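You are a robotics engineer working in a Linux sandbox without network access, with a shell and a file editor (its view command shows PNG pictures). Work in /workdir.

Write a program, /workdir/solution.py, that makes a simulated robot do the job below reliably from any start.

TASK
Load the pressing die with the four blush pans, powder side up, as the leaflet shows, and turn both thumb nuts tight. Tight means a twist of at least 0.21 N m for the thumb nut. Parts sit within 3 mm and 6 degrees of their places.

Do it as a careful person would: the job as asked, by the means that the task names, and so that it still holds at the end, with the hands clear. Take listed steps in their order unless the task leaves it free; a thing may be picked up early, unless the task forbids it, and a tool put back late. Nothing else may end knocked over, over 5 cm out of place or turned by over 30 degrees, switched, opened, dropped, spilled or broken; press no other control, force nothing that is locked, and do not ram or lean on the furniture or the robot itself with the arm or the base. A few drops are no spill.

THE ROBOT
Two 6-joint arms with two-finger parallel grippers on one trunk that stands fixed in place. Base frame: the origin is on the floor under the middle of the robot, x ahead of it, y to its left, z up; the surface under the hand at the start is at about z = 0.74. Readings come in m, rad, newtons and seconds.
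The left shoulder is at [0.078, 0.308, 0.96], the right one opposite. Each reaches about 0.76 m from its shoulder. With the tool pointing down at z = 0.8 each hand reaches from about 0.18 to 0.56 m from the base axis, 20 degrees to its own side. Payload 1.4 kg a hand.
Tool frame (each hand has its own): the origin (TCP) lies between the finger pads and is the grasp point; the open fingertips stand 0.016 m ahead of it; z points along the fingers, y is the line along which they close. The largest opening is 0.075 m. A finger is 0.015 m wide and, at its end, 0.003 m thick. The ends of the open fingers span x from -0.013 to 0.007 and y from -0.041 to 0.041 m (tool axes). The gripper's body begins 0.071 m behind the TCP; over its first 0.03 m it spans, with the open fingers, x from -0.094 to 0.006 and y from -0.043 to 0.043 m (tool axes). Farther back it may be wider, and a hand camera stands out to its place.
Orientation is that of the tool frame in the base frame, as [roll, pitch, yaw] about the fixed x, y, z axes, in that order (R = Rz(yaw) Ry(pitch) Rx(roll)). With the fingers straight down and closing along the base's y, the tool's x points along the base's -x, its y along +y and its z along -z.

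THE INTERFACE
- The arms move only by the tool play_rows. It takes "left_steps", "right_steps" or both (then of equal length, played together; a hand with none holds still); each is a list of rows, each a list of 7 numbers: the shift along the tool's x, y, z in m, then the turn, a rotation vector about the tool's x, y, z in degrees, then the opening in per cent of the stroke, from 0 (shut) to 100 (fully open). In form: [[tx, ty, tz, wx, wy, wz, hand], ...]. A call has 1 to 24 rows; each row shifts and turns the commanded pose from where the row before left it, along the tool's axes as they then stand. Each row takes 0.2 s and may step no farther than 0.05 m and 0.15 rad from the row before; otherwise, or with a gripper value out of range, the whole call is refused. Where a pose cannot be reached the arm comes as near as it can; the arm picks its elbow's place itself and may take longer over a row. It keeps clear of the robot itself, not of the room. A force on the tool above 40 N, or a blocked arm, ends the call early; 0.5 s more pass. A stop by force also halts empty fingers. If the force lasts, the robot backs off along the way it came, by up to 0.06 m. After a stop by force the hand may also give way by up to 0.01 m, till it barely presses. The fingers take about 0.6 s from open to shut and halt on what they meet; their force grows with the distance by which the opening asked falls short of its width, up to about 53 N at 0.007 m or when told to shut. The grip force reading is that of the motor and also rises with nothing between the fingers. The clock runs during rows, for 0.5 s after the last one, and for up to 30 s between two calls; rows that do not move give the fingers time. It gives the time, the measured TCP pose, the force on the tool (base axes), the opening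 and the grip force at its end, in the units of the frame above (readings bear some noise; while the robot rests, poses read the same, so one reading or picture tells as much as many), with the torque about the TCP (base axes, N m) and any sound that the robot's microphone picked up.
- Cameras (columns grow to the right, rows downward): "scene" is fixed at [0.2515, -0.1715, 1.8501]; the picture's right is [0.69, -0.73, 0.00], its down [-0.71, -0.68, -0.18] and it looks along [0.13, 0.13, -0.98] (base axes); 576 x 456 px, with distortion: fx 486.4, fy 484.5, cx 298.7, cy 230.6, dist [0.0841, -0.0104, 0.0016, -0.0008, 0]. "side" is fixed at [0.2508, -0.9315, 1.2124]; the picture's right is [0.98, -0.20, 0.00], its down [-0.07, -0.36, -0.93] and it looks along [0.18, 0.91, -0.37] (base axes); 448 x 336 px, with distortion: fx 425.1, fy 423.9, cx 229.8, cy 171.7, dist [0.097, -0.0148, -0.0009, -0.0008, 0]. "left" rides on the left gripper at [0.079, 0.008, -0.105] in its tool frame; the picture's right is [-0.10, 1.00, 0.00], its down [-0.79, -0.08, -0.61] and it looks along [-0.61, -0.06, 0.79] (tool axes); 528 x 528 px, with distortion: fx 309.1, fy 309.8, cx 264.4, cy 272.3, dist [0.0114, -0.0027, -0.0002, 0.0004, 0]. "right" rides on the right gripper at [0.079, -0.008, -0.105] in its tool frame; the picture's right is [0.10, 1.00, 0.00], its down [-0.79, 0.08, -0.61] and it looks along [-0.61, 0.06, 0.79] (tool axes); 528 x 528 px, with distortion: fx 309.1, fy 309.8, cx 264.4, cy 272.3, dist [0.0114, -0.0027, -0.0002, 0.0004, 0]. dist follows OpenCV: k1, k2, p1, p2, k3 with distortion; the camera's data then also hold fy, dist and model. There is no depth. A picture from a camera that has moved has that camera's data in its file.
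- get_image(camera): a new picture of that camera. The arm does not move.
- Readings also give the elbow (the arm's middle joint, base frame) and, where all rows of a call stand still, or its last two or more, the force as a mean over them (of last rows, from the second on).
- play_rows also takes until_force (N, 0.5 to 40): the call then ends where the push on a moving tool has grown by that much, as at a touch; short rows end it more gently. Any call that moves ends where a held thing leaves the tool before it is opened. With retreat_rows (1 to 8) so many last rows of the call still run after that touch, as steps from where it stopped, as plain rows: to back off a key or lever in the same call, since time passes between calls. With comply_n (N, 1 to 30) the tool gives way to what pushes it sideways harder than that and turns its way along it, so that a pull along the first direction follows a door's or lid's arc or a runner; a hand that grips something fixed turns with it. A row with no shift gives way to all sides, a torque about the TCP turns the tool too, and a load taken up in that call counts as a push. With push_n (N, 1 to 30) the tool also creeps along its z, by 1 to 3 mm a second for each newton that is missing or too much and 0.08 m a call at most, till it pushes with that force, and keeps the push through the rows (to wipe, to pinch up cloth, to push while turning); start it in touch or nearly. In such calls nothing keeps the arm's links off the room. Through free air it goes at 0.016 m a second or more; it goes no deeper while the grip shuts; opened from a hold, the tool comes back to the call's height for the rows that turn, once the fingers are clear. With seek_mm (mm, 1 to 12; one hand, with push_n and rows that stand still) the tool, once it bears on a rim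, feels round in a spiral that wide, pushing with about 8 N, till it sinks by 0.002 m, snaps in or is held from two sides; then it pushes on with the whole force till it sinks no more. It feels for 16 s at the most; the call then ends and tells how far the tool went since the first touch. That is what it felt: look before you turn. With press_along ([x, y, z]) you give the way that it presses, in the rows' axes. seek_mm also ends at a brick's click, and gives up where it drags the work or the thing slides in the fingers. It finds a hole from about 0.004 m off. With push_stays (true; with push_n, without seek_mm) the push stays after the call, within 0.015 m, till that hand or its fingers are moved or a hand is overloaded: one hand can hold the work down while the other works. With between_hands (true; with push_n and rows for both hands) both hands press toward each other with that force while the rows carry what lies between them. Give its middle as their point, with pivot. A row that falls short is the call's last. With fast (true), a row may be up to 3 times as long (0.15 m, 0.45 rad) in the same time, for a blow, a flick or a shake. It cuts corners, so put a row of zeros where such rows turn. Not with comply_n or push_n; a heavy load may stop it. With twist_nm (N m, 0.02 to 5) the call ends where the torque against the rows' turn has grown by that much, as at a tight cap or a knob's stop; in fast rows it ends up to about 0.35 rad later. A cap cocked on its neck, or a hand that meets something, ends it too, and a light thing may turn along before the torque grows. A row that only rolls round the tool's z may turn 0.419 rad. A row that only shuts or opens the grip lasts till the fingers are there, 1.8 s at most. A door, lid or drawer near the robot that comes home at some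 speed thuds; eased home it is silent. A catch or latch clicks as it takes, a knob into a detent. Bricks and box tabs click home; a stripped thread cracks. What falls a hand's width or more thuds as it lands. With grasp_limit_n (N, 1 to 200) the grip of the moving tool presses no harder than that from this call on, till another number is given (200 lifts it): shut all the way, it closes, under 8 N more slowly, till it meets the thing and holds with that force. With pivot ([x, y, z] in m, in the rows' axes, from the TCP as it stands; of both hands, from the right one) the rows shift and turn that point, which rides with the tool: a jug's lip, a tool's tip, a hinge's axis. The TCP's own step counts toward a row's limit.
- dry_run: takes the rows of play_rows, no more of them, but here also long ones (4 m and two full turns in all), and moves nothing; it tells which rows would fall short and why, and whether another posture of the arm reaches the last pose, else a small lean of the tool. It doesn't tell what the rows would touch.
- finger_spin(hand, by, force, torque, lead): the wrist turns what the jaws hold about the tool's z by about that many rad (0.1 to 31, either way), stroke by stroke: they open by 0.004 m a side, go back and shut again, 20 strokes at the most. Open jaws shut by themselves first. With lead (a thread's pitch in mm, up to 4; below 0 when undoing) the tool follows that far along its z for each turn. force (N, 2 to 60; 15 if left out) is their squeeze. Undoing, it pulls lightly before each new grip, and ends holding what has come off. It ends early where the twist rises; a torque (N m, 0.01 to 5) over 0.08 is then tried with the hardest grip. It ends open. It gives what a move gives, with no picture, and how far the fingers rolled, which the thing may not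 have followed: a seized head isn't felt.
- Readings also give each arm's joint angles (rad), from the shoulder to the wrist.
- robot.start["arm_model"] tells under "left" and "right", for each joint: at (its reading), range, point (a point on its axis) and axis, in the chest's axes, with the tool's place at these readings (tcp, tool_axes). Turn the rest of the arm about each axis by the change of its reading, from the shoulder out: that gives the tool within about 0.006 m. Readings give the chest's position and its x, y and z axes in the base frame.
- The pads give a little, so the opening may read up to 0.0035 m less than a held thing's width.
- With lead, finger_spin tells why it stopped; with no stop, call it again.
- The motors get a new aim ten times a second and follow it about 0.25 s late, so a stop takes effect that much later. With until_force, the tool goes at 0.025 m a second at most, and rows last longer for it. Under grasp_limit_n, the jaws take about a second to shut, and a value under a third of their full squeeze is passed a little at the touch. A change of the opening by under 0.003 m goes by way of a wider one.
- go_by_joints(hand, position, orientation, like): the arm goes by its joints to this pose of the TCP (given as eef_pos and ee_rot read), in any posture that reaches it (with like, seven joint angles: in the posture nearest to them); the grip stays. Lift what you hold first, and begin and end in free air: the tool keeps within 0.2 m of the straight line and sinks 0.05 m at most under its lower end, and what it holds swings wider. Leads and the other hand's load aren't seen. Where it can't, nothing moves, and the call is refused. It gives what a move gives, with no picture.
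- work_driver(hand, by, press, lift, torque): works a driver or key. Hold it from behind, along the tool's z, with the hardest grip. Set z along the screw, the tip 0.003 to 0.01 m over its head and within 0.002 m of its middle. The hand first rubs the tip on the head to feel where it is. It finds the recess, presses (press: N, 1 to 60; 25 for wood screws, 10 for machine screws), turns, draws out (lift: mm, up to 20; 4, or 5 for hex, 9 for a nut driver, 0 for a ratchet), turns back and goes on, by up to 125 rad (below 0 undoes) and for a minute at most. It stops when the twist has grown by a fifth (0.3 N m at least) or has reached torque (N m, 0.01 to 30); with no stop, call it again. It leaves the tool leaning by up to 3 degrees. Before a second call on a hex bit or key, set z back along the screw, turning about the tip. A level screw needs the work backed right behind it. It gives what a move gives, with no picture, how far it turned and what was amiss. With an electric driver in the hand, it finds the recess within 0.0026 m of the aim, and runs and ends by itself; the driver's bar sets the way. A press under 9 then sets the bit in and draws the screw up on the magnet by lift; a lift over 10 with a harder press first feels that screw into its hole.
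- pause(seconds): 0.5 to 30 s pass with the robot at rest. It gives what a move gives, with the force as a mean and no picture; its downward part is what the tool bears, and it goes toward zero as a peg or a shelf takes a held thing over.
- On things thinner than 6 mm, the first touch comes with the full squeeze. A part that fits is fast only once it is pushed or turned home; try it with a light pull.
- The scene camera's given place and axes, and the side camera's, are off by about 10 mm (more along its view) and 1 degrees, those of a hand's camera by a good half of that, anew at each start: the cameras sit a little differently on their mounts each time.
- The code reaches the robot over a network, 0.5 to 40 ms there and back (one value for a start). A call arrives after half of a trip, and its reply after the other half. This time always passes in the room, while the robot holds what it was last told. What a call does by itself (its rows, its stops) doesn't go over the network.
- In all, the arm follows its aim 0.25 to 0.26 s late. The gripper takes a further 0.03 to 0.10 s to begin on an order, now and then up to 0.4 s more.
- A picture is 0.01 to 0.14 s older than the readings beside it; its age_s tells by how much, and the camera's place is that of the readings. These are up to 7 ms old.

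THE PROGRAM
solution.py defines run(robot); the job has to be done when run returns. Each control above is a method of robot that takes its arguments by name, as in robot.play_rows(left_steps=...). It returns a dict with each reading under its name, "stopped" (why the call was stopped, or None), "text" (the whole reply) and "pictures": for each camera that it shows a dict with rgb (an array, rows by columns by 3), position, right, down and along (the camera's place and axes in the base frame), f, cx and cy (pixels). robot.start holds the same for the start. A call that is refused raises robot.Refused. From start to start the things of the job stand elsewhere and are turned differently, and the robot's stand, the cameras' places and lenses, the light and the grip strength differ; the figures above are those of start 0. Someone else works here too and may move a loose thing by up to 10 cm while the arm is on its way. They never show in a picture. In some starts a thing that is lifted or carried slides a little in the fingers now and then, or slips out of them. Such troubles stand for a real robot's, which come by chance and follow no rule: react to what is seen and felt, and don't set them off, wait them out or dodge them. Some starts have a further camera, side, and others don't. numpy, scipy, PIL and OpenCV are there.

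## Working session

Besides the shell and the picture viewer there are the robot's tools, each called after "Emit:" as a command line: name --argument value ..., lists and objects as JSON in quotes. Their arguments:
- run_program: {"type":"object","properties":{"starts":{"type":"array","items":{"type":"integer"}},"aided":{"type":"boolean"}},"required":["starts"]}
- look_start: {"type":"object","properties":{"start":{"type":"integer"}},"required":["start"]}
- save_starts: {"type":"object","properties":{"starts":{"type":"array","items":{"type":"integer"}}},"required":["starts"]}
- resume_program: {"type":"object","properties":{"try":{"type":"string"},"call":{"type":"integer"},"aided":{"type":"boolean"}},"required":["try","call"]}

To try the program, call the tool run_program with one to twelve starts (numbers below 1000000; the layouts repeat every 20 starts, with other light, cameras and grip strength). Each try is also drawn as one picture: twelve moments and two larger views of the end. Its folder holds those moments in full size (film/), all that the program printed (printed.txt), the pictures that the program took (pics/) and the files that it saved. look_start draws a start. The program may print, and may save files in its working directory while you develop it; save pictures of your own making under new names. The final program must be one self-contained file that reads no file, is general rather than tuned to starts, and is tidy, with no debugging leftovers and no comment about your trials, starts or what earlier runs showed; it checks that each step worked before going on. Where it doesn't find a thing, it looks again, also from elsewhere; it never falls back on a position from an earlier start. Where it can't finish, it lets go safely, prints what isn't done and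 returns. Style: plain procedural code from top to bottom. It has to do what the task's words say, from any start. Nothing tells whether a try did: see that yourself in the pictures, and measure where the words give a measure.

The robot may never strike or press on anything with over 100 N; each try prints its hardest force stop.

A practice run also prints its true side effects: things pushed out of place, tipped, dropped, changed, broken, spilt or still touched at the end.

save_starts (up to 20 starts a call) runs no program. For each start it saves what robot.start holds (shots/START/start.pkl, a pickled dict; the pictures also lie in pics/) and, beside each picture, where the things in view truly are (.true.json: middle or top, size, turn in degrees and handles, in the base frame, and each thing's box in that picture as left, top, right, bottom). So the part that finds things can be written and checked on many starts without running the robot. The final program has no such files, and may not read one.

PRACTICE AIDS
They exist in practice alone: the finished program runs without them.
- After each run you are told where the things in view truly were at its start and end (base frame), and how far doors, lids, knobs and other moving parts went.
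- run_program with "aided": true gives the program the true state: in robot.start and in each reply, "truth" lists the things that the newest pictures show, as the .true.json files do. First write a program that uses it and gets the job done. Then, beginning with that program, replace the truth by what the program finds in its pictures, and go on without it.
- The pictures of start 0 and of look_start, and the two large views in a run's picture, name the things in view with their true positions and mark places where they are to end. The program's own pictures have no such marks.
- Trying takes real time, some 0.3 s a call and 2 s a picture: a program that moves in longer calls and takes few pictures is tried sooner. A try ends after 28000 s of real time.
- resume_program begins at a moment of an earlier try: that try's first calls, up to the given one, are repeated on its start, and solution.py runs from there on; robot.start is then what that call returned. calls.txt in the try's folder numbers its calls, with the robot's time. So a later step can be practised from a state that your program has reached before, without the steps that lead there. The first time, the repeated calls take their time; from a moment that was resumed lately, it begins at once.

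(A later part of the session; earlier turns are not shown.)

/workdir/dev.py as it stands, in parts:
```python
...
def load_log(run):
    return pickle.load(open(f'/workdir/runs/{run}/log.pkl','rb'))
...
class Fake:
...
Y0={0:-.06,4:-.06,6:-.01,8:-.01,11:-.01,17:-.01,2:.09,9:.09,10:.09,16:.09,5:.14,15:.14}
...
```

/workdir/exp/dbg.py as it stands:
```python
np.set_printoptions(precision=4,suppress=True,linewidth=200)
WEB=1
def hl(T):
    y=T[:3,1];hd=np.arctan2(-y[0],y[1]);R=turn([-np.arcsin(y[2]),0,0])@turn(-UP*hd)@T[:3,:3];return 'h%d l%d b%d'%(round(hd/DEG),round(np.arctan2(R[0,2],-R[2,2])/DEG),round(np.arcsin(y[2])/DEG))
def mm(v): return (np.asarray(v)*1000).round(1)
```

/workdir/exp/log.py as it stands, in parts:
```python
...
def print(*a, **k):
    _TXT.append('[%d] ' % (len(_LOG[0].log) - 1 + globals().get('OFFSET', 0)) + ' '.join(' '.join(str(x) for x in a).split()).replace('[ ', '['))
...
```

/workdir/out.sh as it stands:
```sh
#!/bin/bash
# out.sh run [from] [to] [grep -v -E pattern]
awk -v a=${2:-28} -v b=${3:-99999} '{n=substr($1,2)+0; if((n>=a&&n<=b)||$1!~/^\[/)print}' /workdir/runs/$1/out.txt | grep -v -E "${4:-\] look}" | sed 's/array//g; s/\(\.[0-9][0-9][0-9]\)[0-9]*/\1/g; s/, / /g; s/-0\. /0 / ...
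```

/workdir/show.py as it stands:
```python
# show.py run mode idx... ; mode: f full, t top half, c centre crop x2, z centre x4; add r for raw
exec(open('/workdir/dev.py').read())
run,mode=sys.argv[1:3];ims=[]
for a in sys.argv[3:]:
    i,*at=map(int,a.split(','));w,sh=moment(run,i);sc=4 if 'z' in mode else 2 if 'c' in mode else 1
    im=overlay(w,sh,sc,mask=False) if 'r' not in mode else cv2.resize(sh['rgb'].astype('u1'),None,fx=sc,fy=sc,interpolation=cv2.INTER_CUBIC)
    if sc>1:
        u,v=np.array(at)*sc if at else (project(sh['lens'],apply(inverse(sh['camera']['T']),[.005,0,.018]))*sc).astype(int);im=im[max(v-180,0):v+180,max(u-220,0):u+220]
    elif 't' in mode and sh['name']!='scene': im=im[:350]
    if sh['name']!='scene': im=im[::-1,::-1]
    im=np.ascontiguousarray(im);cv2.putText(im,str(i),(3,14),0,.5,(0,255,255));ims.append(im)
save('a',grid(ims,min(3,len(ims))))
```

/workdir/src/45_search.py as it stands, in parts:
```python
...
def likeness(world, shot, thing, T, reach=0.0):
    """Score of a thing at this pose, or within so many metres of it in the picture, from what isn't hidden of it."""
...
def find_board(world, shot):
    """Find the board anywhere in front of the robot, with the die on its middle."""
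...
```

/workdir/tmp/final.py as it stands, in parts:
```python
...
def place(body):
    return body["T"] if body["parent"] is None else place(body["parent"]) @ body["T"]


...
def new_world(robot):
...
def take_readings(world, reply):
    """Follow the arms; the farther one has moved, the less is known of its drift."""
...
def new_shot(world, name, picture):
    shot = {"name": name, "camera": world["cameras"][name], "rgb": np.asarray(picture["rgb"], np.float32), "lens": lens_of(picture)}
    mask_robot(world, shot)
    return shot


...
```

Emit:
run_program --starts '[120,121,122,125,126,127,128,130,134,137]'

```text
start 120: the program ran to its end; ended at 1397 s after 799 calls; force stops 0; side effects: none; picture: runs/032_start120/film.png
truly, at the start (base frame, m): nest plate middle [0.55, 0.202, 0.763], turned 0.0 degrees; guide plate middle [0.55, 0.118, 0.767], turned 0.0 degrees; pressure bar middle [0.65, -0.06, 0.766], turned -90.0 degrees; blush pan middle [0.317, -0.072, 0.745], turned -164.0 degrees; brass punch middle [0.386, -0.012, 0.753], turned 53.0 degrees; blush pan middle [0.506, -0.334, 0.757], turned -163.0 degrees; brass punch middle [0.449, -0.313, 0.765], turned -162.0 degrees; blush pan middle [0.281, -0.226, 0.745], turned -67.0 degrees; brass punch middle [0.457, -0.065, 0.765], turned 121.0 degrees; blush pan middle [0.293, -0.167, 0.745], turned -76.0 degrees; brass punch middle [0.64, -0.399, 0.756], turned -178.0 degrees; thrust collar middle [0.327, 0.062, 0.745], turned 31.0 degrees; thrust collar middle [0.668, -0.216, 0.757], turned -33.0 degrees; thumb nut middle [0.533, -0.281, 0.76], turned -18.0 degrees; thumb nut middle [0.463, -0.173, 0.76], turned -154.0 degrees; die base middle [0.545, -0.06, 0.797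], turned -90.0 degrees
truly, at the end (base frame, m): nest plate middle [0.545, -0.059, 0.777], turned 90.0 degrees; guide plate middle [0.546, -0.06, 0.787], turned -90.0 degrees; pressure bar middle [0.546, -0.06, 0.816], turned -90.0 degrees; blush pan middle [0.545, 0.003, 0.779], turned -173.0 degrees; brass punch middle [0.546, 0.003, 0.797], turned 69.0 degrees; blush pan middle [0.545, -0.122, 0.779], turned 146.0 degrees; brass punch middle [0.546, -0.08, 0.797], turned -111.0 degrees; blush pan middle [0.545, -0.081, 0.779], turned -98.0 degrees; brass punch middle [0.546, -0.039, 0.797], turned 132.0 degrees; blush pan middle [0.545, -0.039, 0.779], turned -96.0 degrees; brass punch middle [0.546, -0.122, 0.797], turned -174.0 degrees; thrust collar middle [0.546, 0.038, 0.827], turned 50.0 degrees; thrust collar middle [0.545, -0.157, 0.827], turned -23.0 degrees; thumb nut middle [0.545, -0.158, 0.84], turned 78.0 degrees; thumb nut middle [0.545, 0.038, 0.84], turned -112.0 degrees; pink face cloth middle [0.256, -0.765, 0.761], its own corners [[0.233, -0.676, 0.743], [0.288, -0.769, 0.743], [0.258, -0.873, 0.743], [0.162, -0.722, 0.743]], 33% lying open
[799] The die is loaded; the nuts held 0.76 and 0.42 N m. cpu 115

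start 121: the program ran to its end; ended at 1344 s after 754 calls; force stops 0; side effects: none; picture: runs/032_start121/film.png
truly, at the start (base frame, m): nest plate middle [0.55, 0.302, 0.763], turned 0.0 degrees; guide plate middle [0.55, 0.218, 0.767], turned 0.0 degrees; pressure bar middle [0.65, 0.04, 0.766], turned -90.0 degrees; blush pan middle [0.396, 0.011, 0.752], turned 12.0 degrees; brass punch middle [0.416, -0.295, 0.753], turned 62.0 degrees; blush pan middle [0.666, -0.154, 0.757], turned 170.0 degrees; brass punch middle [0.625, -0.29, 0.753], turned -168.0 degrees; blush pan middle [0.456, 0.015, 0.757], turned -24.0 degrees; brass punch middle [0.685, -0.289, 0.753], turned -129.0 degrees; blush pan middle [0.544, -0.214, 0.757], turned -136.0 degrees; brass punch middle [0.616, -0.228, 0.765], turned -96.0 degrees; thrust collar middle [0.407, 0.06, 0.757], turned 118.0 degrees; thrust collar middle [0.364, -0.166, 0.745], turned -79.0 degrees; thumb nut middle [0.377, -0.049, 0.748], turned -154.0 degrees; thumb nut middle [0.394, -0.238, 0.751], turned -108.0 degrees; die base middle [0.545, 0.04, 0.797], turned -90.0 degrees
truly, at the end (base frame, m): nest plate middle [0.545, 0.041, 0.777], turned 90.0 degrees; guide plate middle [0.546, 0.041, 0.787], turned -90.0 degrees; pressure bar middle [0.545, 0.04, 0.816], turned -90.0 degrees; blush pan middle [0.544, 0.062, 0.779], turned -35.0 degrees; brass punch middle [0.546, -0.022, 0.797], turned 97.0 degrees; blush pan middle [0.545, 0.019, 0.779], turned -170.0 degrees; brass punch middle [0.546, 0.02, 0.797], turned -147.0 degrees; blush pan middle [0.545, 0.103, 0.779], turned 44.0 degrees; brass punch middle [0.545, 0.062, 0.797], turned -75.0 degrees; blush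 pan middle [0.545, -0.022, 0.779], turned -86.0 degrees; brass punch middle [0.545, 0.104, 0.797], turned -69.0 degrees; thrust collar middle [0.544, 0.139, 0.826], turned 142.0 degrees; thrust collar middle [0.545, -0.057, 0.827], turned -71.0 degrees; thumb nut middle [0.545, 0.138, 0.84], turned 82.0 degrees; thumb nut middle [0.545, -0.058, 0.84], turned 15.0 degrees; pink face cloth middle [0.256, -0.665, 0.761], its own corners [[0.233, -0.576, 0.743], [0.288, -0.669, 0.743], [0.258, -0.773, 0.743], [0.162, -0.622, 0.743]], 33% lying open
[754] The die is loaded; the nuts held 0.38 and 0.37 N m. cpu 120

start 122: the program ran to its end; ended at 1235 s after 711 calls; force stops 0; side effects: none; picture: runs/032_start122/film.png
truly, at the start (base frame, m): nest plate middle [0.55, 0.352, 0.763], turned 0.0 degrees; guide plate middle [0.55, 0.268, 0.767], turned 0.0 degrees; pressure bar middle [0.65, 0.09, 0.766], turned -90.0 degrees; blush pan middle [0.752, -0.216, 0.745], turned 113.0 degrees; brass punch middle [0.65, -0.207, 0.765], turned 180.0 degrees; blush pan middle [0.346, 0.041, 0.745], turned 113.0 degrees; brass punch middle [0.433, -0.196, 0.765], turned -147.0 degrees; blush pan middle [0.312, -0.043, 0.745], turned -14.0 degrees; brass punch middle [0.425, -0.089, 0.765], turned -112.0 degrees; blush pan middle [0.612, -0.103, 0.757], turned 45.0 degrees; brass punch middle [0.515, -0.246, 0.756], turned 1.0 degrees; thrust collar middle [0.238, 0.024, 0.745], turned -7.0 degrees; thrust collar middle [0.33, 0.14, 0.745], turned 43.0 degrees; thumb nut middle [0.414, 0.031, 0.76], turned 57.0 degrees; thumb nut middle [0.375, 0.268, 0.748], turned -169.0 degrees; die base middle [0.545, 0.09, 0.797], turned -90.0 degrees
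truly, at the end (base frame, m): nest plate middle [0.545, 0.09, 0.777], turned -90.0 degrees; guide plate middle [0.545, 0.09, 0.787], turned -90.0 degrees; pressure bar middle [0.545, 0.09, 0.816], turned -90.0 degrees; blush pan middle [0.545, 0.028, 0.779], turned 172.0 degrees; brass punch middle [0.545, 0.069, 0.797], turned -141.0 degrees; blush pan middle [0.546, 0.153, 0.779], turned -156.0 degrees; brass punch middle [0.546, 0.111, 0.797], turned -157.0 degrees; blush pan middle [0.545, 0.111, 0.779], turned 14.0 degrees; brass punch middle [0.545, 0.153, 0.797], turned -52.0 degrees; blush pan middle [0.546, 0.069, 0.779], turned 65.0 degrees; brass punch middle [0.545, 0.027, 0.797], turned -147.0 degrees; thrust collar middle [0.545, -0.007, 0.827], turned 42.0 degrees; thrust collar middle [0.545, 0.189, 0.827], turned 61.0 degrees; thumb nut middle [0.545, -0.008, 0.84], turned 131.0 degrees; thumb nut middle [0.545, 0.188, 0.84], turned -109.0 degrees; pink face cloth middle [0.256, -0.615, 0.761], its own corners [[0.233, -0.526, 0.743], [0.288, -0.619, 0.743], [0.258, -0.723, 0.743], [0.162, -0.572, 0.743]], 33% lying open
[711] The die is loaded; the nuts held 0.48 and 0.45 N m. cpu 108

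start 125: the program ran to its end; ended at 1352 s after 791 calls; force stops 0; side effects: none; picture: runs/032_start125/film.png
truly, at the start (base frame, m): nest plate middle [0.55, 0.402, 0.763], turned 0.0 degrees; guide plate middle [0.55, 0.318, 0.767], turned 0.0 degrees; pressure bar middle [0.65, 0.14, 0.766], turned -90.0 degrees; blush pan middle [0.27, -0.005, 0.745], turned 173.0 degrees; brass punch middle [0.446, 0.182, 0.765], turned -152.0 degrees; blush pan middle [0.315, 0.073, 0.745], turned -18.0 degrees; brass punch middle [0.7, -0.198, 0.756], turned 12.0 degrees; blush pan middle [0.312, -0.097, 0.745], turned 34.0 degrees; brass punch middle [0.681, -0.016, 0.765], turned 2.0 degrees; blush pan middle [0.568, -0.18, 0.752], turned -179.0 degrees; brass punch middle [0.445, 0.01, 0.765], turned 74.0 degrees; thrust collar middle [0.331, 0.013, 0.745], turned -88.0 degrees; thrust collar middle [0.295, 0.263, 0.745], turned -10.0 degrees; thumb nut middle [0.393, 0.125, 0.751], turned 67.0 degrees; thumb nut middle [0.442, -0.18, 0.754], turned -179.0 degrees; pink face cloth middle [0.256, -0.565, 0.761], its own corners [[0.233, -0.476, 0.743], [0.288, -0.569, 0.743], [0.258, -0.673, 0.743], [0.162, -0.522, 0.743]], 33% lying open
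truly, at the end (base frame, m): nest plate middle [0.545, 0.141, 0.777], turned -90.0 degrees; guide plate middle [0.545, 0.141, 0.787], turned -90.0 degrees; pressure bar middle [0.546, 0.14, 0.816], turned -90.0 degrees; blush pan middle [0.546, 0.162, 0.779], turned -157.0 degrees; brass punch middle [0.545, 0.204, 0.797], turned 178.0 degrees; blush pan middle [0.546, 0.204, 0.779], turned -28.0 degrees; brass punch middle [0.545, 0.078, 0.797], turned -14.0 degrees; blush pan middle [0.545, 0.12, 0.779], turned 54.0 degrees; brass punch middle [0.545, 0.12, 0.797], turned 42.0 degrees; blush pan middle [0.545, 0.078, 0.779], turned 104.0 degrees; brass punch middle [0.545, 0.161, 0.797], turned 64.0 degrees; thrust collar middle [0.545, 0.043, 0.826], turned -68.0 degrees; thrust collar middle [0.545, 0.238, 0.827], turned 40.0 degrees; thumb nut middle [0.545, 0.238, 0.84], turned 69.0 degrees; thumb nut middle [0.545, 0.042, 0.84], turned -124.0 degrees; pink face cloth middle [0.256, -0.565, 0.761], its own corners [[0.233, -0.476, 0.743], [0.288, -0.569, 0.743], [0.258, -0.673, 0.743], [0.162, -0.522, 0.743]], 33% lying open
[791] The die is loaded; the nuts held 0.54 and 0.52 N m. cpu 108

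start 126: the program ran to its end; ended at 1269 s after 723 calls; force stops 0; side effects: none; picture: runs/032_start126/film.png
truly, at the start (base frame, m): nest plate middle [0.55, 0.252, 0.763], turned 0.0 degrees; guide plate middle [0.55, 0.168, 0.767], turned 0.0 degrees; pressure bar middle [0.65, -0.01, 0.766], turned -90.0 degrees; blush pan middle [0.447, -0.055, 0.757], turned 169.0 degrees; brass punch middle [0.437, 0.007, 0.765], turned 76.0 degrees; blush pan middle [0.75, -0.265, 0.745], turned 82.0 degrees; brass punch middle [0.542, -0.31, 0.765], turned 73.0 degrees; blush pan middle [0.441, -0.203, 0.757], turned -147.0 degrees; brass punch middle [0.495, -0.243, 0.765], turned 77.0 degrees; blush pan middle [0.481, -0.332, 0.751], turned 67.0 degrees; brass punch middle [0.653, -0.293, 0.765], turned 37.0 degrees; thrust collar middle [0.367, -0.015, 0.745], turned -109.0 degrees; thrust collar middle [0.362, 0.15, 0.745], turned 127.0 degrees; thumb nut middle [0.391, -0.335, 0.748], turned -168.0 degrees; thumb nut middle [0.374, -0.153, 0.748], turned -121.0 degrees; pink face cloth middle [0.256, -0.715, 0.761], its own corners [[0.233, -0.626, 0.743], [0.288, -0.719, 0.743], [0.258, -0.823, 0.743], [0.162, -0.672, 0.743]], 33% lying open
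truly, at the end (base frame, m): nest plate middle [0.545, -0.009, 0.777], turned 90.0 degrees; guide plate middle [0.545, -0.009, 0.787], turned -90.0 degrees; pressure bar middle [0.545, -0.01, 0.816], turned -90.0 degrees; blush pan middle [0.545, 0.054, 0.779], turned -112.0 degrees; brass punch middle [0.545, 0.012, 0.797], turned 56.0 degrees; blush pan middle [0.545, -0.03, 0.779], turned 112.0 degrees; brass punch middle [0.545, -0.072, 0.797], turned 73.0 degrees; blush pan middle [0.545, 0.011, 0.779], turned -128.0 degrees; brass punch middle [0.545, -0.03, 0.797], turned 118.0 degrees; blush pan middle [0.544, -0.071, 0.779], turned 120.0 degrees; brass punch middle [0.545, 0.054, 0.797], turned 137.0 degrees; thrust collar middle [0.546, -0.108, 0.827], turned -140.0 degrees; thrust collar middle [0.545, 0.088, 0.827], turned 139.0 degrees; thumb nut middle [0.545, -0.108, 0.84], turned -63.0 degrees; thumb nut middle [0.545, 0.088, 0.84], turned -33.0 degrees; pink face cloth middle [0.256, -0.715, 0.761], its own corners [[0.233, -0.626, 0.743], [0.288, -0.719, 0.743], [0.258, -0.823, 0.743], [0.162, -0.672, 0.743]], 33% lying open
[723] The die is loaded; the nuts held 0.40 and 0.39 N m. cpu 102

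start 127: the program ran to its end; ended at 1404 s after 790 calls; force stops 0; side effects: none; picture: runs/032_start127/film.png
truly, at the start (base frame, m): nest plate middle [0.55, 0.302, 0.763], turned 0.0 degrees; guide plate middle [0.55, 0.218, 0.767], turned 0.0 degrees; pressure bar middle [0.65, 0.04, 0.766], turned -90.0 degrees; blush pan middle [0.449, -0.045, 0.757], turned 57.0 degrees; brass punch middle [0.396, -0.295, 0.753], turned -124.0 degrees; blush pan middle [0.392, -0.124, 0.751], turned 1.0 degrees; brass punch middle [0.598, -0.3, 0.753], turned 1.0 degrees; blush pan middle [0.319, -0.028, 0.745], turned 60.0 degrees; brass punch middle [0.732, -0.226, 0.756], turned -98.0 degrees; blush pan middle [0.307, -0.178, 0.745], turned -22.0 degrees; brass punch middle [0.684, -0.289, 0.753], turned 43.0 degrees; thrust collar middle [0.364, 0.085, 0.745], turned 4.0 degrees; thrust collar middle [0.529, -0.135, 0.757], turned 2.0 degrees; thumb nut middle [0.462, -0.217, 0.76], turned -49.0 degrees; thumb nut middle [0.594, -0.193, 0.76], turned -70.0 degrees; pink face cloth middle [0.256, -0.665, 0.761], its own corners [[0.233, -0.576, 0.743], [0.288, -0.669, 0.743], [0.258, -0.773, 0.743], [0.162, -0.622, 0.743]], 33% lying open
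truly, at the end (base frame, m): nest plate middle [0.545, 0.041, 0.777], turned 90.0 degrees; guide plate middle [0.545, 0.041, 0.787], turned -90.0 degrees; pressure bar middle [0.546, 0.041, 0.816], turned -90.0 degrees; blush pan middle [0.545, 0.061, 0.779], turned 67.0 degrees; brass punch middle [0.545, 0.063, 0.797], turned -83.0 degrees; blush pan middle [0.545, 0.019, 0.779], turned -43.0 degrees; brass punch middle [0.545, 0.021, 0.797], turned 40.0 degrees; blush pan middle [0.545, 0.103, 0.779], turned 69.0 degrees; brass punch middle [0.545, 0.105, 0.797], turned -157.0 degrees; blush pan middle [0.545, -0.022, 0.779], turned -22.0 degrees; brass punch middle [0.545, -0.021, 0.797], turned 75.0 degrees; thrust collar middle [0.546, 0.138, 0.827], turned 23.0 degrees; thrust collar middle [0.546, -0.056, 0.827], turned 8.0 degrees; thumb nut middle [0.545, -0.057, 0.84], turned 43.0 degrees; thumb nut middle [0.545, 0.139, 0.84], turned 52.0 degrees; pink face cloth middle [0.256, -0.665, 0.761], its own corners [[0.233, -0.576, 0.743], [0.288, -0.669, 0.743], [0.258, -0.773, 0.743], [0.162, -0.622, 0.743]], 33% lying open
[790] The die is loaded; the nuts held 0.39 and 0.44 N m. cpu 123

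start 128: the program ran to its end; ended at 1415 s after 789 calls; force stops 0; side effects: none; picture: runs/032_start128/film.png
truly, at the start (base frame, m): nest plate middle [0.55, 0.252, 0.763], turned 0.0 degrees; guide plate middle [0.55, 0.168, 0.767], turned 0.0 degrees; pressure bar middle [0.65, -0.01, 0.766], turned -90.0 degrees; blush pan middle [0.496, -0.182, 0.757], turned -29.0 degrees; brass punch middle [0.369, -0.309, 0.753], turned 131.0 degrees; blush pan middle [0.4, 0.048, 0.754], turned -82.0 degrees; brass punch middle [0.729, -0.262, 0.756], turned -98.0 degrees; blush pan middle [0.354, -0.023, 0.745], turned 10.0 degrees; brass punch middle [0.585, -0.206, 0.765], turned 15.0 degrees; blush pan middle [0.442, -0.259, 0.757], turned -141.0 degrees; brass punch middle [0.648, -0.187, 0.765], turned -73.0 degrees; thrust collar middle [0.325, -0.077, 0.745], turned -104.0 degrees; thrust collar middle [0.355, -0.153, 0.745], turned -10.0 degrees; thumb nut middle [0.593, -0.305, 0.76], turned 146.0 degrees; thumb nut middle [0.532, -0.31, 0.76], turned 160.0 degrees; black sock tray middle [0.485, -0.475, 0.757], turned -90.0 degrees
truly, at the end (base frame, m): nest plate middle [0.545, -0.01, 0.777], turned 90.0 degrees; guide plate middle [0.545, -0.009, 0.787], turned -90.0 degrees; pressure bar middle [0.545, -0.01, 0.816], turned -90.0 degrees; blush pan middle [0.545, -0.073, 0.779], turned -92.0 degrees; brass punch middle [0.545, -0.072, 0.797], turned 129.0 degrees; blush pan middle [0.545, 0.053, 0.779], turned 180.0 degrees; brass punch middle [0.545, -0.03, 0.797], turned 80.0 degrees; blush pan middle [0.545, 0.011, 0.779], turned 0.0 degrees; brass punch middle [0.545, 0.012, 0.797], turned 56.0 degrees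; blush pan middle [0.545, -0.031, 0.779], turned -111.0 degrees; brass punch middle [0.545, 0.054, 0.797], turned -53.0 degrees; thrust collar middle [0.545, 0.088, 0.826], turned -84.0 degrees; thrust collar middle [0.546, -0.108, 0.827], turned -9.0 degrees; thumb nut middle [0.545, 0.088, 0.84], turned -17.0 degrees; thumb nut middle [0.545, -0.108, 0.84], turned -42.0 degrees; pink face cloth middle [0.256, -0.715, 0.761], its own corners [[0.233, -0.626, 0.743], [0.288, -0.719, 0.743], [0.258, -0.823, 0.743], [0.162, -0.672, 0.743]], 33% lying open
[789] The die is loaded; the nuts held 0.40 and 0.40 N m. cpu 130

start 130: the program ran to its end; ended at 1246 s after 701 calls; force stops 0; side effects: none; picture: runs/032_start130/film.png
truly, at the start (base frame, m): nest plate middle [0.55, 0.352, 0.763], turned 0.0 degrees; guide plate middle [0.55, 0.268, 0.767], turned 0.0 degrees; pressure bar middle [0.65, 0.09, 0.766], turned -90.0 degrees; blush pan middle [0.259, -0.087, 0.745], turned -70.0 degrees; brass punch middle [0.594, -0.138, 0.765], turned 125.0 degrees; blush pan middle [0.316, 0.029, 0.745], turned 90.0 degrees; brass punch middle [0.417, -0.094, 0.765], turned 24.0 degrees; blush pan middle [0.446, -0.21, 0.757], turned -164.0 degrees; brass punch middle [0.652, -0.26, 0.753], turned -45.0 degrees; blush pan middle [0.528, -0.178, 0.757], turned -15.0 degrees; brass punch middle [0.471, -0.072, 0.765], turned 11.0 degrees; thrust collar middle [0.408, 0.169, 0.757], turned -140.0 degrees; thrust collar middle [0.33, 0.216, 0.745], turned -1.0 degrees; thumb nut middle [0.533, -0.091, 0.76], turned 92.0 degrees; thumb nut middle [0.411, 0.002, 0.76], turned 12.0 degrees; pink face cloth middle [0.256, -0.615, 0.761], its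 own corners [[0.233, -0.526, 0.743], [0.288, -0.619, 0.743], [0.258, -0.723, 0.743], [0.162, -0.572, 0.743]], 33% lying open
truly, at the end (base frame, m): nest plate middle [0.545, 0.091, 0.777], turned -90.0 degrees; guide plate middle [0.545, 0.091, 0.787], turned -90.0 degrees; pressure bar middle [0.545, 0.09, 0.816], turned -90.0 degrees; blush pan middle [0.545, 0.112, 0.779], turned -36.0 degrees; brass punch middle [0.545, 0.029, 0.797], turned 97.0 degrees; blush pan middle [0.545, 0.153, 0.779], turned 81.0 degrees; brass punch middle [0.545, 0.111, 0.797], turned 14.0 degrees; blush pan middle [0.545, 0.028, 0.779], turned -165.0 degrees; brass punch middle [0.545, 0.07, 0.797], turned -4.0 degrees; blush pan middle [0.545, 0.07, 0.779], turned 4.0 degrees; brass punch middle [0.545, 0.155, 0.797], turned 71.0 degrees; thrust collar middle [0.545, -0.008, 0.827], turned -149.0 degrees; thrust collar middle [0.544, 0.189, 0.826], turned 17.0 degrees; thumb nut middle [0.545, -0.008, 0.84], turned -113.0 degrees; thumb nut middle [0.545, 0.188, 0.84], turned -116.0 degrees; pink face cloth middle [0.256, -0.615, 0.761], its own corners [[0.233, -0.526, 0.743], [0.288, -0.619, 0.743], [0.258, -0.723, 0.743], [0.162, -0.572, 0.743]], 33% lying open
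[701] The die is loaded; the nuts held 0.48 and 0.46 N m. cpu 103

start 134: the program ran to its end; ended at 162 s after 73 calls; force stops 0; side effects: none; picture: runs/032_start134/film.png
truly, at the start (base frame, m): nest plate middle [0.55, 0.302, 0.763], turned 0.0 degrees; guide plate middle [0.55, 0.218, 0.767], turned 0.0 degrees; pressure bar middle [0.65, 0.04, 0.766], turned -90.0 degrees; blush pan middle [0.463, 0.02, 0.757], turned 176.0 degrees; brass punch middle [0.651, -0.146, 0.765], turned -69.0 degrees; blush pan middle [0.546, -0.277, 0.753], turned 151.0 degrees; brass punch middle [0.43, -0.052, 0.765], turned 156.0 degrees; blush pan middle [0.344, 0.027, 0.745], turned 18.0 degrees; brass punch middle [0.49, -0.26, 0.765], turned -167.0 degrees; blush pan middle [0.568, -0.188, 0.757], turned 80.0 degrees; brass punch middle [0.431, -0.202, 0.765], turned 53.0 degrees; thrust collar middle [0.515, 0.388, 0.745], turned -103.0 degrees; thrust collar middle [0.355, 0.185, 0.745], turned 4.0 degrees; thumb nut middle [0.383, -0.133, 0.748], turned 38.0 degrees; thumb nut middle [0.675, -0.291, 0.748], turned 36.0 degrees; black sock tray middle [0.485, -0.425, 0.757], turned -90.0 degrees
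truly, at the end (base frame, m): nest plate middle [0.55, 0.302, 0.763], turned 0.0 degrees; guide plate middle [0.55, 0.218, 0.767], turned 0.0 degrees; pressure bar middle [0.65, 0.04, 0.766], turned -90.0 degrees; blush pan middle [0.463, 0.02, 0.757], turned 176.0 degrees; brass punch middle [0.651, -0.146, 0.765], turned -69.0 degrees; blush pan middle [0.546, -0.277, 0.753], turned 151.0 degrees; brass punch middle [0.43, -0.052, 0.765], turned 156.0 degrees; blush pan middle [0.344, 0.027, 0.745], turned 18.0 degrees; brass punch middle [0.49, -0.26, 0.765], turned -167.0 degrees; blush pan middle [0.568, -0.188, 0.757], turned 80.0 degrees; brass punch middle [0.431, -0.202, 0.765], turned 53.0 degrees; thrust collar middle [0.515, 0.388, 0.745], turned -103.0 degrees; thrust collar middle [0.355, 0.185, 0.745], turned 4.0 degrees; thumb nut middle [0.383, -0.133, 0.748], turned 38.0 degrees; thumb nut middle [0.675, -0.291, 0.748], turned 36.0 degrees; pink face cloth middle [0.256, -0.665, 0.761], its own corners [[0.233, -0.576, 0.743], [0.288, -0.669, 0.743], [0.258, -0.773, 0.743], [0.162, -0.622, 0.743]], 33% lying open
[73] Not done: 1 x nest plate not in place; 4 x blush pan not in place; 1 x guide plate not in place; 4 x brass punch not in place; 1 x pressure bar not in place; 2 x thrust collar not in place; 2 x thumb nut not in place cpu 86

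start 137: the program ran to its end; ended at 1222 s after 692 calls; force stops 0; side effects: none; picture: runs/032_start137/film.png
truly, at the start (base frame, m): nest plate middle [0.55, 0.252, 0.763], turned 0.0 degrees; guide plate middle [0.55, 0.168, 0.767], turned 0.0 degrees; pressure bar middle [0.65, -0.01, 0.766], turned -90.0 degrees; blush pan middle [0.46, -0.059, 0.757], turned 135.0 degrees; brass punch middle [0.459, 0.081, 0.765], turned 57.0 degrees; blush pan middle [0.339, -0.061, 0.745], turned 103.0 degrees; brass punch middle [0.458, -0.244, 0.765], turned -168.0 degrees; blush pan middle [0.673, -0.307, 0.757], turned -120.0 degrees; brass punch middle [0.668, -0.21, 0.765], turned 93.0 degrees; blush pan middle [0.284, -0.18, 0.745], turned 130.0 degrees; brass punch middle [0.36, -0.189, 0.753], turned 36.0 degrees; thrust collar middle [0.408, 0.049, 0.757], turned 125.0 degrees; thrust collar middle [0.456, -0.171, 0.757], turned -65.0 degrees; thumb nut middle [0.389, -0.295, 0.748], turned 100.0 degrees; thumb nut middle [0.491, -0.314, 0.76], turned 93.0 degrees; die base middle [0.545, -0.01, 0.797], turned -90.0 degrees
truly, at the end (base frame, m): nest plate middle [0.545, -0.009, 0.777], turned 90.0 degrees; guide plate middle [0.545, -0.009, 0.787], turned -90.0 degrees; pressure bar middle [0.546, -0.01, 0.816], turned -90.0 degrees; blush pan middle [0.546, 0.053, 0.779], turned -146.0 degrees; brass punch middle [0.545, 0.054, 0.797], turned 98.0 degrees; blush pan middle [0.545, 0.011, 0.779], turned 113.0 degrees; brass punch middle [0.545, -0.072, 0.797], turned -179.0 degrees; blush pan middle [0.545, -0.072, 0.779], turned -159.0 degrees; brass punch middle [0.545, -0.03, 0.797], turned 133.0 degrees; blush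 pan middle [0.545, -0.031, 0.779], turned 171.0 degrees; brass punch middle [0.545, 0.012, 0.797], turned 34.0 degrees; thrust collar middle [0.546, 0.088, 0.827], turned 134.0 degrees; thrust collar middle [0.544, -0.108, 0.827], turned -65.0 degrees; thumb nut middle [0.545, 0.088, 0.84], turned 165.0 degrees; thumb nut middle [0.545, -0.108, 0.84], turned -149.0 degrees; pink face cloth middle [0.256, -0.715, 0.761], its own corners [[0.233, -0.626, 0.743], [0.288, -0.719, 0.743], [0.258, -0.823, 0.743], [0.162, -0.672, 0.743]], 33% lying open
[692] The die is loaded; the nuts held 0.78 and 0.41 N m. cpu 96
```

```bash
cd /workdir && ./out.sh 032_start134 0 80 'found (bl|br|thu)' | cut -c1-170 | head -70
```

```text
[3] found nest plate 1.31 [468 296 742] [0 0 1]
[3] found guide plate 1.34 [469 213 745] [0 0 1]
[3] found pressure bar 1.33 [564 35 764] [0 0 1]
[3] found tray 1.21 [414 -413 757] [0 0 1]
[3] found thrust collar 1.49 [276 181 745] [0 0 1]
[3] found thrust collar 1.36 [429 376 745] [0 0 1]
[5] look right doubt 34.8 ['boa' .73 'die' .76 'nes' None 'gui' .92 'pre' .92]
[5] unplaced right False
[7] look right doubt 35.5 ['boa' .63 'die' .59 'nes' None 'gui' .92 'pre' .92]
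[7] review blush pan 1.36 [507.9 -269 755 ] [.07 -.67 .73] .25
[7] review blush pan 1.4 [529.8 -185 757 ] [0 0 1] .25
[7] review blush pan 1.64 [430.3 21.5 757 ] [0 0 1] .25
[7] review brass punch 1.63 [399.4 -50.7 764.8] [0 0 1] .14
[7] review brass punch 1.51 [605.2 -144.9 765 ] [0 0 1] .2
[7] review brass punch 1.44 [460.6 -257.6 764.9] [0 0 -1] .12
[7] review brass punch 1.58 [402.3 -202.2 765 ] [0 0 1] .2
[7] review thumb nut 1.09 [622.4 -276.1 750.4] [.01 -.22 .97] .25
[7] review thumb nut .87 [353.9 -131.7 750.5] [-.12 -.19 .97] .25
[9] look right doubt 6.8 ['boa' .78 'die' .71 'nes' None 'gui' None 'pre' .56]
[9] review thumb nut 1.33 [656.3 -282.3 748.5] [0 0 1] .25
[11] look right doubt 4.7 ['boa' .82 'die' .7 'nes' None 'gui' None 'pre' .75]
[11] review blush pan 1.61 [539 -277.4 752.2] [.1 -.59 .8 ] .25
[13] look right doubt 5.2 ['boa' .81 'die' .78 'nes' None 'gui' None 'pre' .71]
[13] review blush pan 1.56 [449.6 21.6 756.9] [0 0 1] .25
[15] look right doubt 3.8 ['boa' .78 'die' .76 'nes' None 'gui' .46 'pre' None]
[15] review blush pan 1.61 [331.3 28.8 744.9] [0 0 1] .25
[17] look right doubt 4.0 ['boa' .96 'die' .77 'nes' None 'gui' None 'pre' .87]
[20] look left doubt 21.3 ['boa' .96 'die' .77 'nes' None 'gui' None 'pre' .87]
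[20] unplaced left False
[22] look left doubt 22.4 ['boa' .74 'die' .8 'nes' None 'gui' None 'pre' .87]
[24] look left doubt 6.5 ['boa' .74 'die' .8 'nes' None 'gui' None 'pre' .87]
[24] unplaced left False
[26] look left doubt 9.6 ['boa' .77 'die' .85 'nes' None 'gui' None 'pre' .87]
[28] look left doubt 5.5 ['boa' .77 'die' .85 'nes' None 'gui' None 'pre' .87]
[28] unplaced left False
[30] look left doubt 8.9 ['boa' .77 'die' .85 'nes' None 'gui' None 'pre' .87]
[30] unplaced left True
[32] look left doubt 7.2 ['boa' .7 'die' .66 'nes' None 'gui' .51 'pre' .67]
[32] review brass punch 1.52 [426.2 -56.8 765 ] [0 0 1] .25
[32] review brass punch 1.67 [648.4 -155.4 765 ] [0 0 1] .25
[34] look left doubt 4.4 ['boa' .64 'die' .62 'nes' None 'gui' .25 'pre' None]
[34] unplaced left False
[36] look left doubt 8.3 ['boa' .37 'die' .17 'nes' None 'gui' 1.0 'pre' None]
[36] review blush pan 1.35 [331.3 36.2 744.9] [0 0 1] .25
[36] review brass punch 1.75 [415.7 -43.3 764.9] [0 0 1] .25
[36] review thrust collar 1.08 [491.5 379.9 744.9] [0 0 1] .0
[36] review thrust collar 1.49 [341.3 190.6 744.9] [0 0 1] .0
[36] found thrust collar 1.55 [341 191 745] [0 0 1]
[38] look left doubt 5.3 ['boa' .37 'die' .17 'nes' None 'gui' 1.0 'pre' None]
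[38] unplaced left False
[40] look left doubt 8.8 ['boa' .89 'die' .69 'nes' None 'gui' .62 'pre' .72]
[40] review thrust collar 1.52 [350.9 192.9 745 ] [0 0 1] .0
[40] review thrust collar 1.54 [350.9 192.9 745 ] [0 0 1] .0
[42] look left doubt 4.8 ['boa' .89 'die' .69 'gui' .62 'pre' .72]
[42] unplaced left False
[44] look left doubt 8.6 ['boa' .6 'die' .18 'gui' .92 'pre' .62]
[44] review nest plate 1.09 [542.9 305.4 749.4] [0 0 1] .0
[44] realign 212 > 174 [0 41.9 -.1 .1 5.5 .1]
[44] realign 29 > 2 [-14.7 1.9 3.3 -94.9 -68.6 -72.1]
[44] found nest plate 1.27 [545 306 748] [0 0 1]
[46] look left doubt 2.2 ['boa' .76 'die' .28 'gui' .92 'pre' .4]
[48] look left doubt 3.5 ['boa' .8 'die' .24 'gui' .5 'pre' .67]
[48] unplaced left False
[50] look left doubt 7.9 ['boa' .82 'die' .27 'gui' .89 'pre' .45]
[52] look left doubt 1.8 ['boa' .8 'die' .3 'gui' .94 'pre' .47]
[54] look left doubt 1.7 ['boa' .83 'die' .22 'gui' .93 'pre' .43]
[56] look left doubt 1.7 ['boa' .82 'die' .2 'gui' .93 'pre' .42]
[58] look left doubt 1.7 ['boa' .76 'die' .29 'gui' .93 'pre' .44]
[60] look left doubt 1.7 ['boa' .83 'die' .26 'gui' .91 'pre' .48]
[62] look left doubt 1.7 ['boa' .78 'die' .27 'gui' .94 'pre' .45]
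```

```bash
cd /workdir && OMP_NUM_THREADS=1 python3 show.py 032_start134 f 3 44 && sed -n 40,80p dev.py && cat tmp/t_survey.py
```

```text
        for u in project(shot['lens'],apply(inverse(C)@place(b),rows[:,:3])): cv2.circle(im,tuple(np.round(((u+.5)*sc-.5)*16).astype(int)),8,col,-1,cv2.LINE_AA,4)
    return im
Y0={0:-.06,4:-.06,6:-.01,8:-.01,11:-.01,17:-.01,2:.09,9:.09,10:.09,16:.09,5:.14,15:.14}
def to_truth(world,i): return pose([.55,Y0.get(i%20,.04),.752])@inverse(place(world['board']))
def compare(world,i,tr=None,lim=.006):
    A=to_truth(world,i);tr=tr or truth_of(i);out=[]
    for b in world['things'][2:]:
        c=[t for t in tr if t['name']==b['kind']]
        if not b['known']: out.append('MISSING '+b['kind']);continue
        if not c: continue
        T=A@place(b);t=min(c,key=lambda t:np.linalg.norm(t['centre']-T[:3,3]));e=T[:3,3]-t['centre'];tilt=np.arccos(np.clip(T[2,2],-1,1))/DEG
        if np.linalg.norm(e)>lim or abs(tilt-t.get('tilt',0))>10: out.append('%s %s err %s tilt %d/%d'%(b['kind'],t['centre'],(e*1000).round(1),tilt,t.get('tilt',0)))
    return out
exec(open('/workdir/exp/dbg.py').read())
_LOGS={}
def moment(run,i):
    if run not in _LOGS: _LOGS[run]=load_log(run)
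    log,snaps=_LOGS[run]
    i-=log[0][1].get('offset',0)
    while i not in snaps: i-=1
    w=upgrade(pickle.loads(snaps[i]));(c,p),=log[i][2]['pictures'].items();p=dict(p,rgb=cv2.imdecode(p['rgb'],1));return w,new_shot(w,c,p)

def upgrade(w):
    for b in w['bodies']: b.setdefault('times put down',0);b.setdefault('times given up',0)
    return w
def wload(i): return upgrade(pickle.load(open('/workdir/tmp/w%s.pkl'%i,'rb')))
exec(open('/workdir/dev.py').read())
_p=print
if len(sys.argv)>2: print=lambda *a:0
class R(Fake):
    def get_image(s,camera): return {'pictures':{camera:s.pic}}
def play(*a,**k): pass
for run in sys.argv[1:]:
    i=int(run.split('start')[1]);log,_=load_log(run)
    ss=[s for s in shots_of(run) if s['i']>0];n=13 if run>'009' else 99
    out=[]
    for s in ss:
        if out and s['cam']==out[-1]['cam'] and s['cam']!='scene' and apart(rd(s['rep'],s['cam']),rd(out[-1]['rep'],s['cam']))[0]<.003: continue
        out.append(s)
    ss=out[:n]
    st=dict(log[0][2]);r=R(st);t0=time.time();w=new_world(r);ims=[];pl=''
    for s in ss:
        take_readings(w,s['rep']);r.pic=s['pic'];sh=look(w,s['cam']);pl+='.' if sh['placed'] else 'X';take_stock(w,sh);ims.append(overlay(w,sh,1))
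    _p(i,pl,'%.0fs'%(time.time()-t0),compare(w,i%20,lim=.004),[(b['kind'][-5:],round(float(b['score']),2)) for b in w['things'] if b.get('score',9)<1.15],'lead',[round(float(b['lead']),2) for b in w['things'] if b['kind'] in SMALL_PARTS and b['kind'][-1]!='r' and b['lead']<.08],flush=True)
    save('s%d'%i,grid(ims,4))
    w['robot']=None;w['seats']=new_seats();pickle.dump(w,open('tmp/w%d.pkl'%i,'wb'))
```

View /workdir/tmp/a.png

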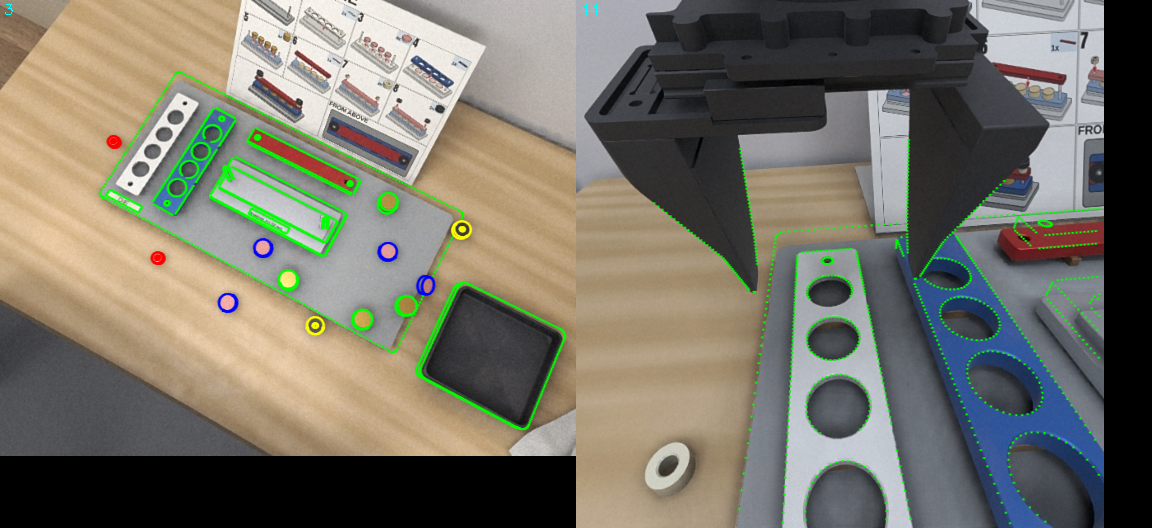

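```bash
cd /workdir && cat > tmp/mk_scenes.py <<'E'
exec(open('/workdir/dev.py').read())
S={}
for d in sorted(glob.glob('runs/0[0-9][0-9]_start*')):
    run=d[5:];i=int(run.split('start')[1])
    if int(run[:3])<10 or not os.path.exists(d+'/log.pkl'): continue
    log,_=load_log(run)
    if log[0][1].get('offset',0): continue
    last=None
    for n,k,rep in log[:6]:
        if 'clock' in rep: last=rep
        if n=='get_image' and 'scene' in rep['pictures']: S[i]=(log[0][2],last,rep['pictures']['scene'])
pickle.dump(S,open('tmp/scenes.pkl','wb'));print(sorted(S))
E
cat > tmp/t_board.py <<'E'
exec(open('/workdir/dev.py').read())
S=pickle.load(open('tmp/scenes.pkl','rb'));N=int(sys.argv[1])
for i in [int(a) for a in sys.argv[2:]] or sorted(S):
    st,rep,p=S[i];p=dict(p,rgb=cv2.imdecode(p['rgb'],1));o=[];t0=time.time()
    for seed in range(N):
        w=new_world(Fake(st));take_readings(w,rep);w['random']=np.random.default_rng(seed);sh=new_shot(w,'scene',p)
        ok=find_board(w,sh);e=place(w['board'])[:2,3]-[.55,Y0.get(i%20,.04)]
        o.append('%s%.2f/%.2f/%.2f %3d'%('' if ok else 'X',w['board'].get('match') or 0,w['die'].get('match') or 0,likeness(w,sh,w['board'],place(w['board'])),np.hypot(*e)*1000))
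    print(i,' | '.join(o),'%.1fs'%((time.time()-t0)/N),flush=True)
E
export OMP_NUM_THREADS=1; python3 tmp/mk_scenes.py && python3 tmp/t_board.py 4 | sed 's/0\././g'
```

```text
[10, 30, 41, 42, 44, 45, 46, 47, 49, 60, 61, 62, 63, 66, 68, 73, 78, 86, 91, 97, 104, 109, 112, 115, 116, 119, 120, 121, 122, 125, 126, 127, 128, 130, 134, 137]
10 .94/.81/.95   8 | .94/.81/.95   9 | .94/.81/.95   9 | .94/.81/.95  11 1.2s
30 .96/.87/.83   5 | .96/.86/.83   4 | .96/.86/.84   7 | .96/.87/.84   6 1.1s
41 .94/.77/1.00  23 | .94/.77/1.01  23 | .94/.77/1.01  22 | .95/.77/1.00  21 .9s
42 .92/.90/.92  10 | .93/.90/.92  11 | .92/.90/.92   8 | .92/.90/.91  10 1.1s
44 .98/.84/1.02   6 | .98/.84/1.02   5 | .98/.84/1.02   5 | .98/.84/1.02   5 1.2s
45 .97/.80/1.02   6 | .97/.81/1.01   6 | .97/.80/1.02  12 | .97/.80/1.02   9 1.1s
46 .98/.79/.84   5 | .98/.79/.83   4 | .98/.79/.83   8 | .98/.79/.83   6 1.1s
47 1.00/.80/1.07  10 | 1.00/.80/1.07   9 | 1.00/.80/1.07  11 | 1.00/.80/1.08  12 1.1s
49 .97/.78/1.06  18 | .97/.78/1.06  18 | .97/.79/1.06  18 | .97/.79/1.06  19 1.1s
60 1.00/.81/.84  17 | 1.00/.81/.84  19 | 1.00/.81/.84  11 | 1.00/.81/.84  19 1.2s
61 .97/.85/.93   2 | .97/.85/.93   2 | .97/.85/.94   1 | .97/.85/.93   2 1.2s
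62 .74/.64/.63  58 | .75/.68/.94  80 | .75/.60/.64  60 | .75/.68/.70  70 1.2s
63 .97/.80/.90  19 | .97/.80/.90  21 | .97/.80/.90  19 | .97/.80/.90  20 1.2s
66 .97/.79/.79   6 | .97/.79/.80   8 | .97/.79/.80   3 | .97/.79/.79   4 1.2s
68 .97/.83/.85   5 | .97/.84/.85   6 | .97/.84/.85   5 | .97/.83/.85   7 1.3s
73 .97/.78/.94   8 | .97/.78/.94   7 | .97/.79/.94   7 | .97/.78/.94   6 1.4s
78 .97/.77/.97   7 | .97/.78/.96  12 | .97/.78/.96  11 | .97/.77/.97   6 1.3s
86 .97/.82/.91  15 | .97/.82/.91  13 | .97/.82/.91  14 | .97/.82/.91  11 1.3s
91 .96/.85/.86  17 | .96/.85/.86  17 | .96/.86/.86  17 | .96/.85/.86  17 1.4s
97 .95/.84/.84   5 | .95/.84/.84   6 | .95/.84/.84   5 | .95/.84/.84   6 1.1s
104 .98/.78/.98  14 | .98/.79/.99  16 | .98/.79/1.01  21 | .98/.79/.99  17 1.3s
109 .98/.91/.93   3 | .98/.91/.93   2 | .98/.91/.94   3 | .98/.91/.94   3 1.3s
112 .95/.88/.93   7 | .95/.88/.93   6 | .95/.88/.94   5 | .95/.88/.93   6 1.3s
115 .74/.63/1.00  73 | .96/.87/.87   7 | .96/.88/.87  10 | .96/.87/.86   7 1.3s
116 .99/.78/.89  10 | .99/.78/.89  11 | .99/.79/.89  12 | .98/.78/.89   9 1.1s
119 .97/.81/.89   4 | .97/.81/.89   8 | .97/.81/.89   7 | .97/.81/.89   6 1.2s
120 .98/.81/1.06  26 | .98/.83/1.04  18 | .98/.82/1.06  21 | .98/.83/1.05  14 1.2s
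121 .95/.85/1.03   8 | .95/.85/1.04  10 | .95/.85/1.05   9 | .95/.85/1.04   9 1.2s
122 .93/.86/.92   9 | .93/.86/.92   5 | .93/.86/.92   7 | .93/.86/.92   7 1.2s
125 .97/.81/1.06  11 | .97/.81/1.05   9 | .97/.81/1.06   9 | .97/.81/1.06  11 1.3s
126 .98/.79/.77  13 | .98/.79/.77  15 | .98/.79/.77  14 | .98/.79/.77  13 1.1s
127 .99/.88/1.11  12 | .99/.88/1.09  12 | .99/.88/1.10  10 | .99/.88/1.10  10 1.2s
128 .96/.76/.82   2 | .96/.76/.82   5 | .96/.76/.83   2 | .96/.76/.82   2 1.3s
130 .95/.83/.91   6 | .95/.83/.91   4 | .95/.83/.91   5 | .95/.82/.91   5 1.3s
134 .73/.76/1.10  79 | .73/.74/1.08  72 | .73/.74/1.10  75 | .73/.74/1.06  64 1.3s
137 .97/.84/.89   3 | .97/.84/.89   6 | .97/.84/.89   5 | .97/.83/.90   3 1.3s
```

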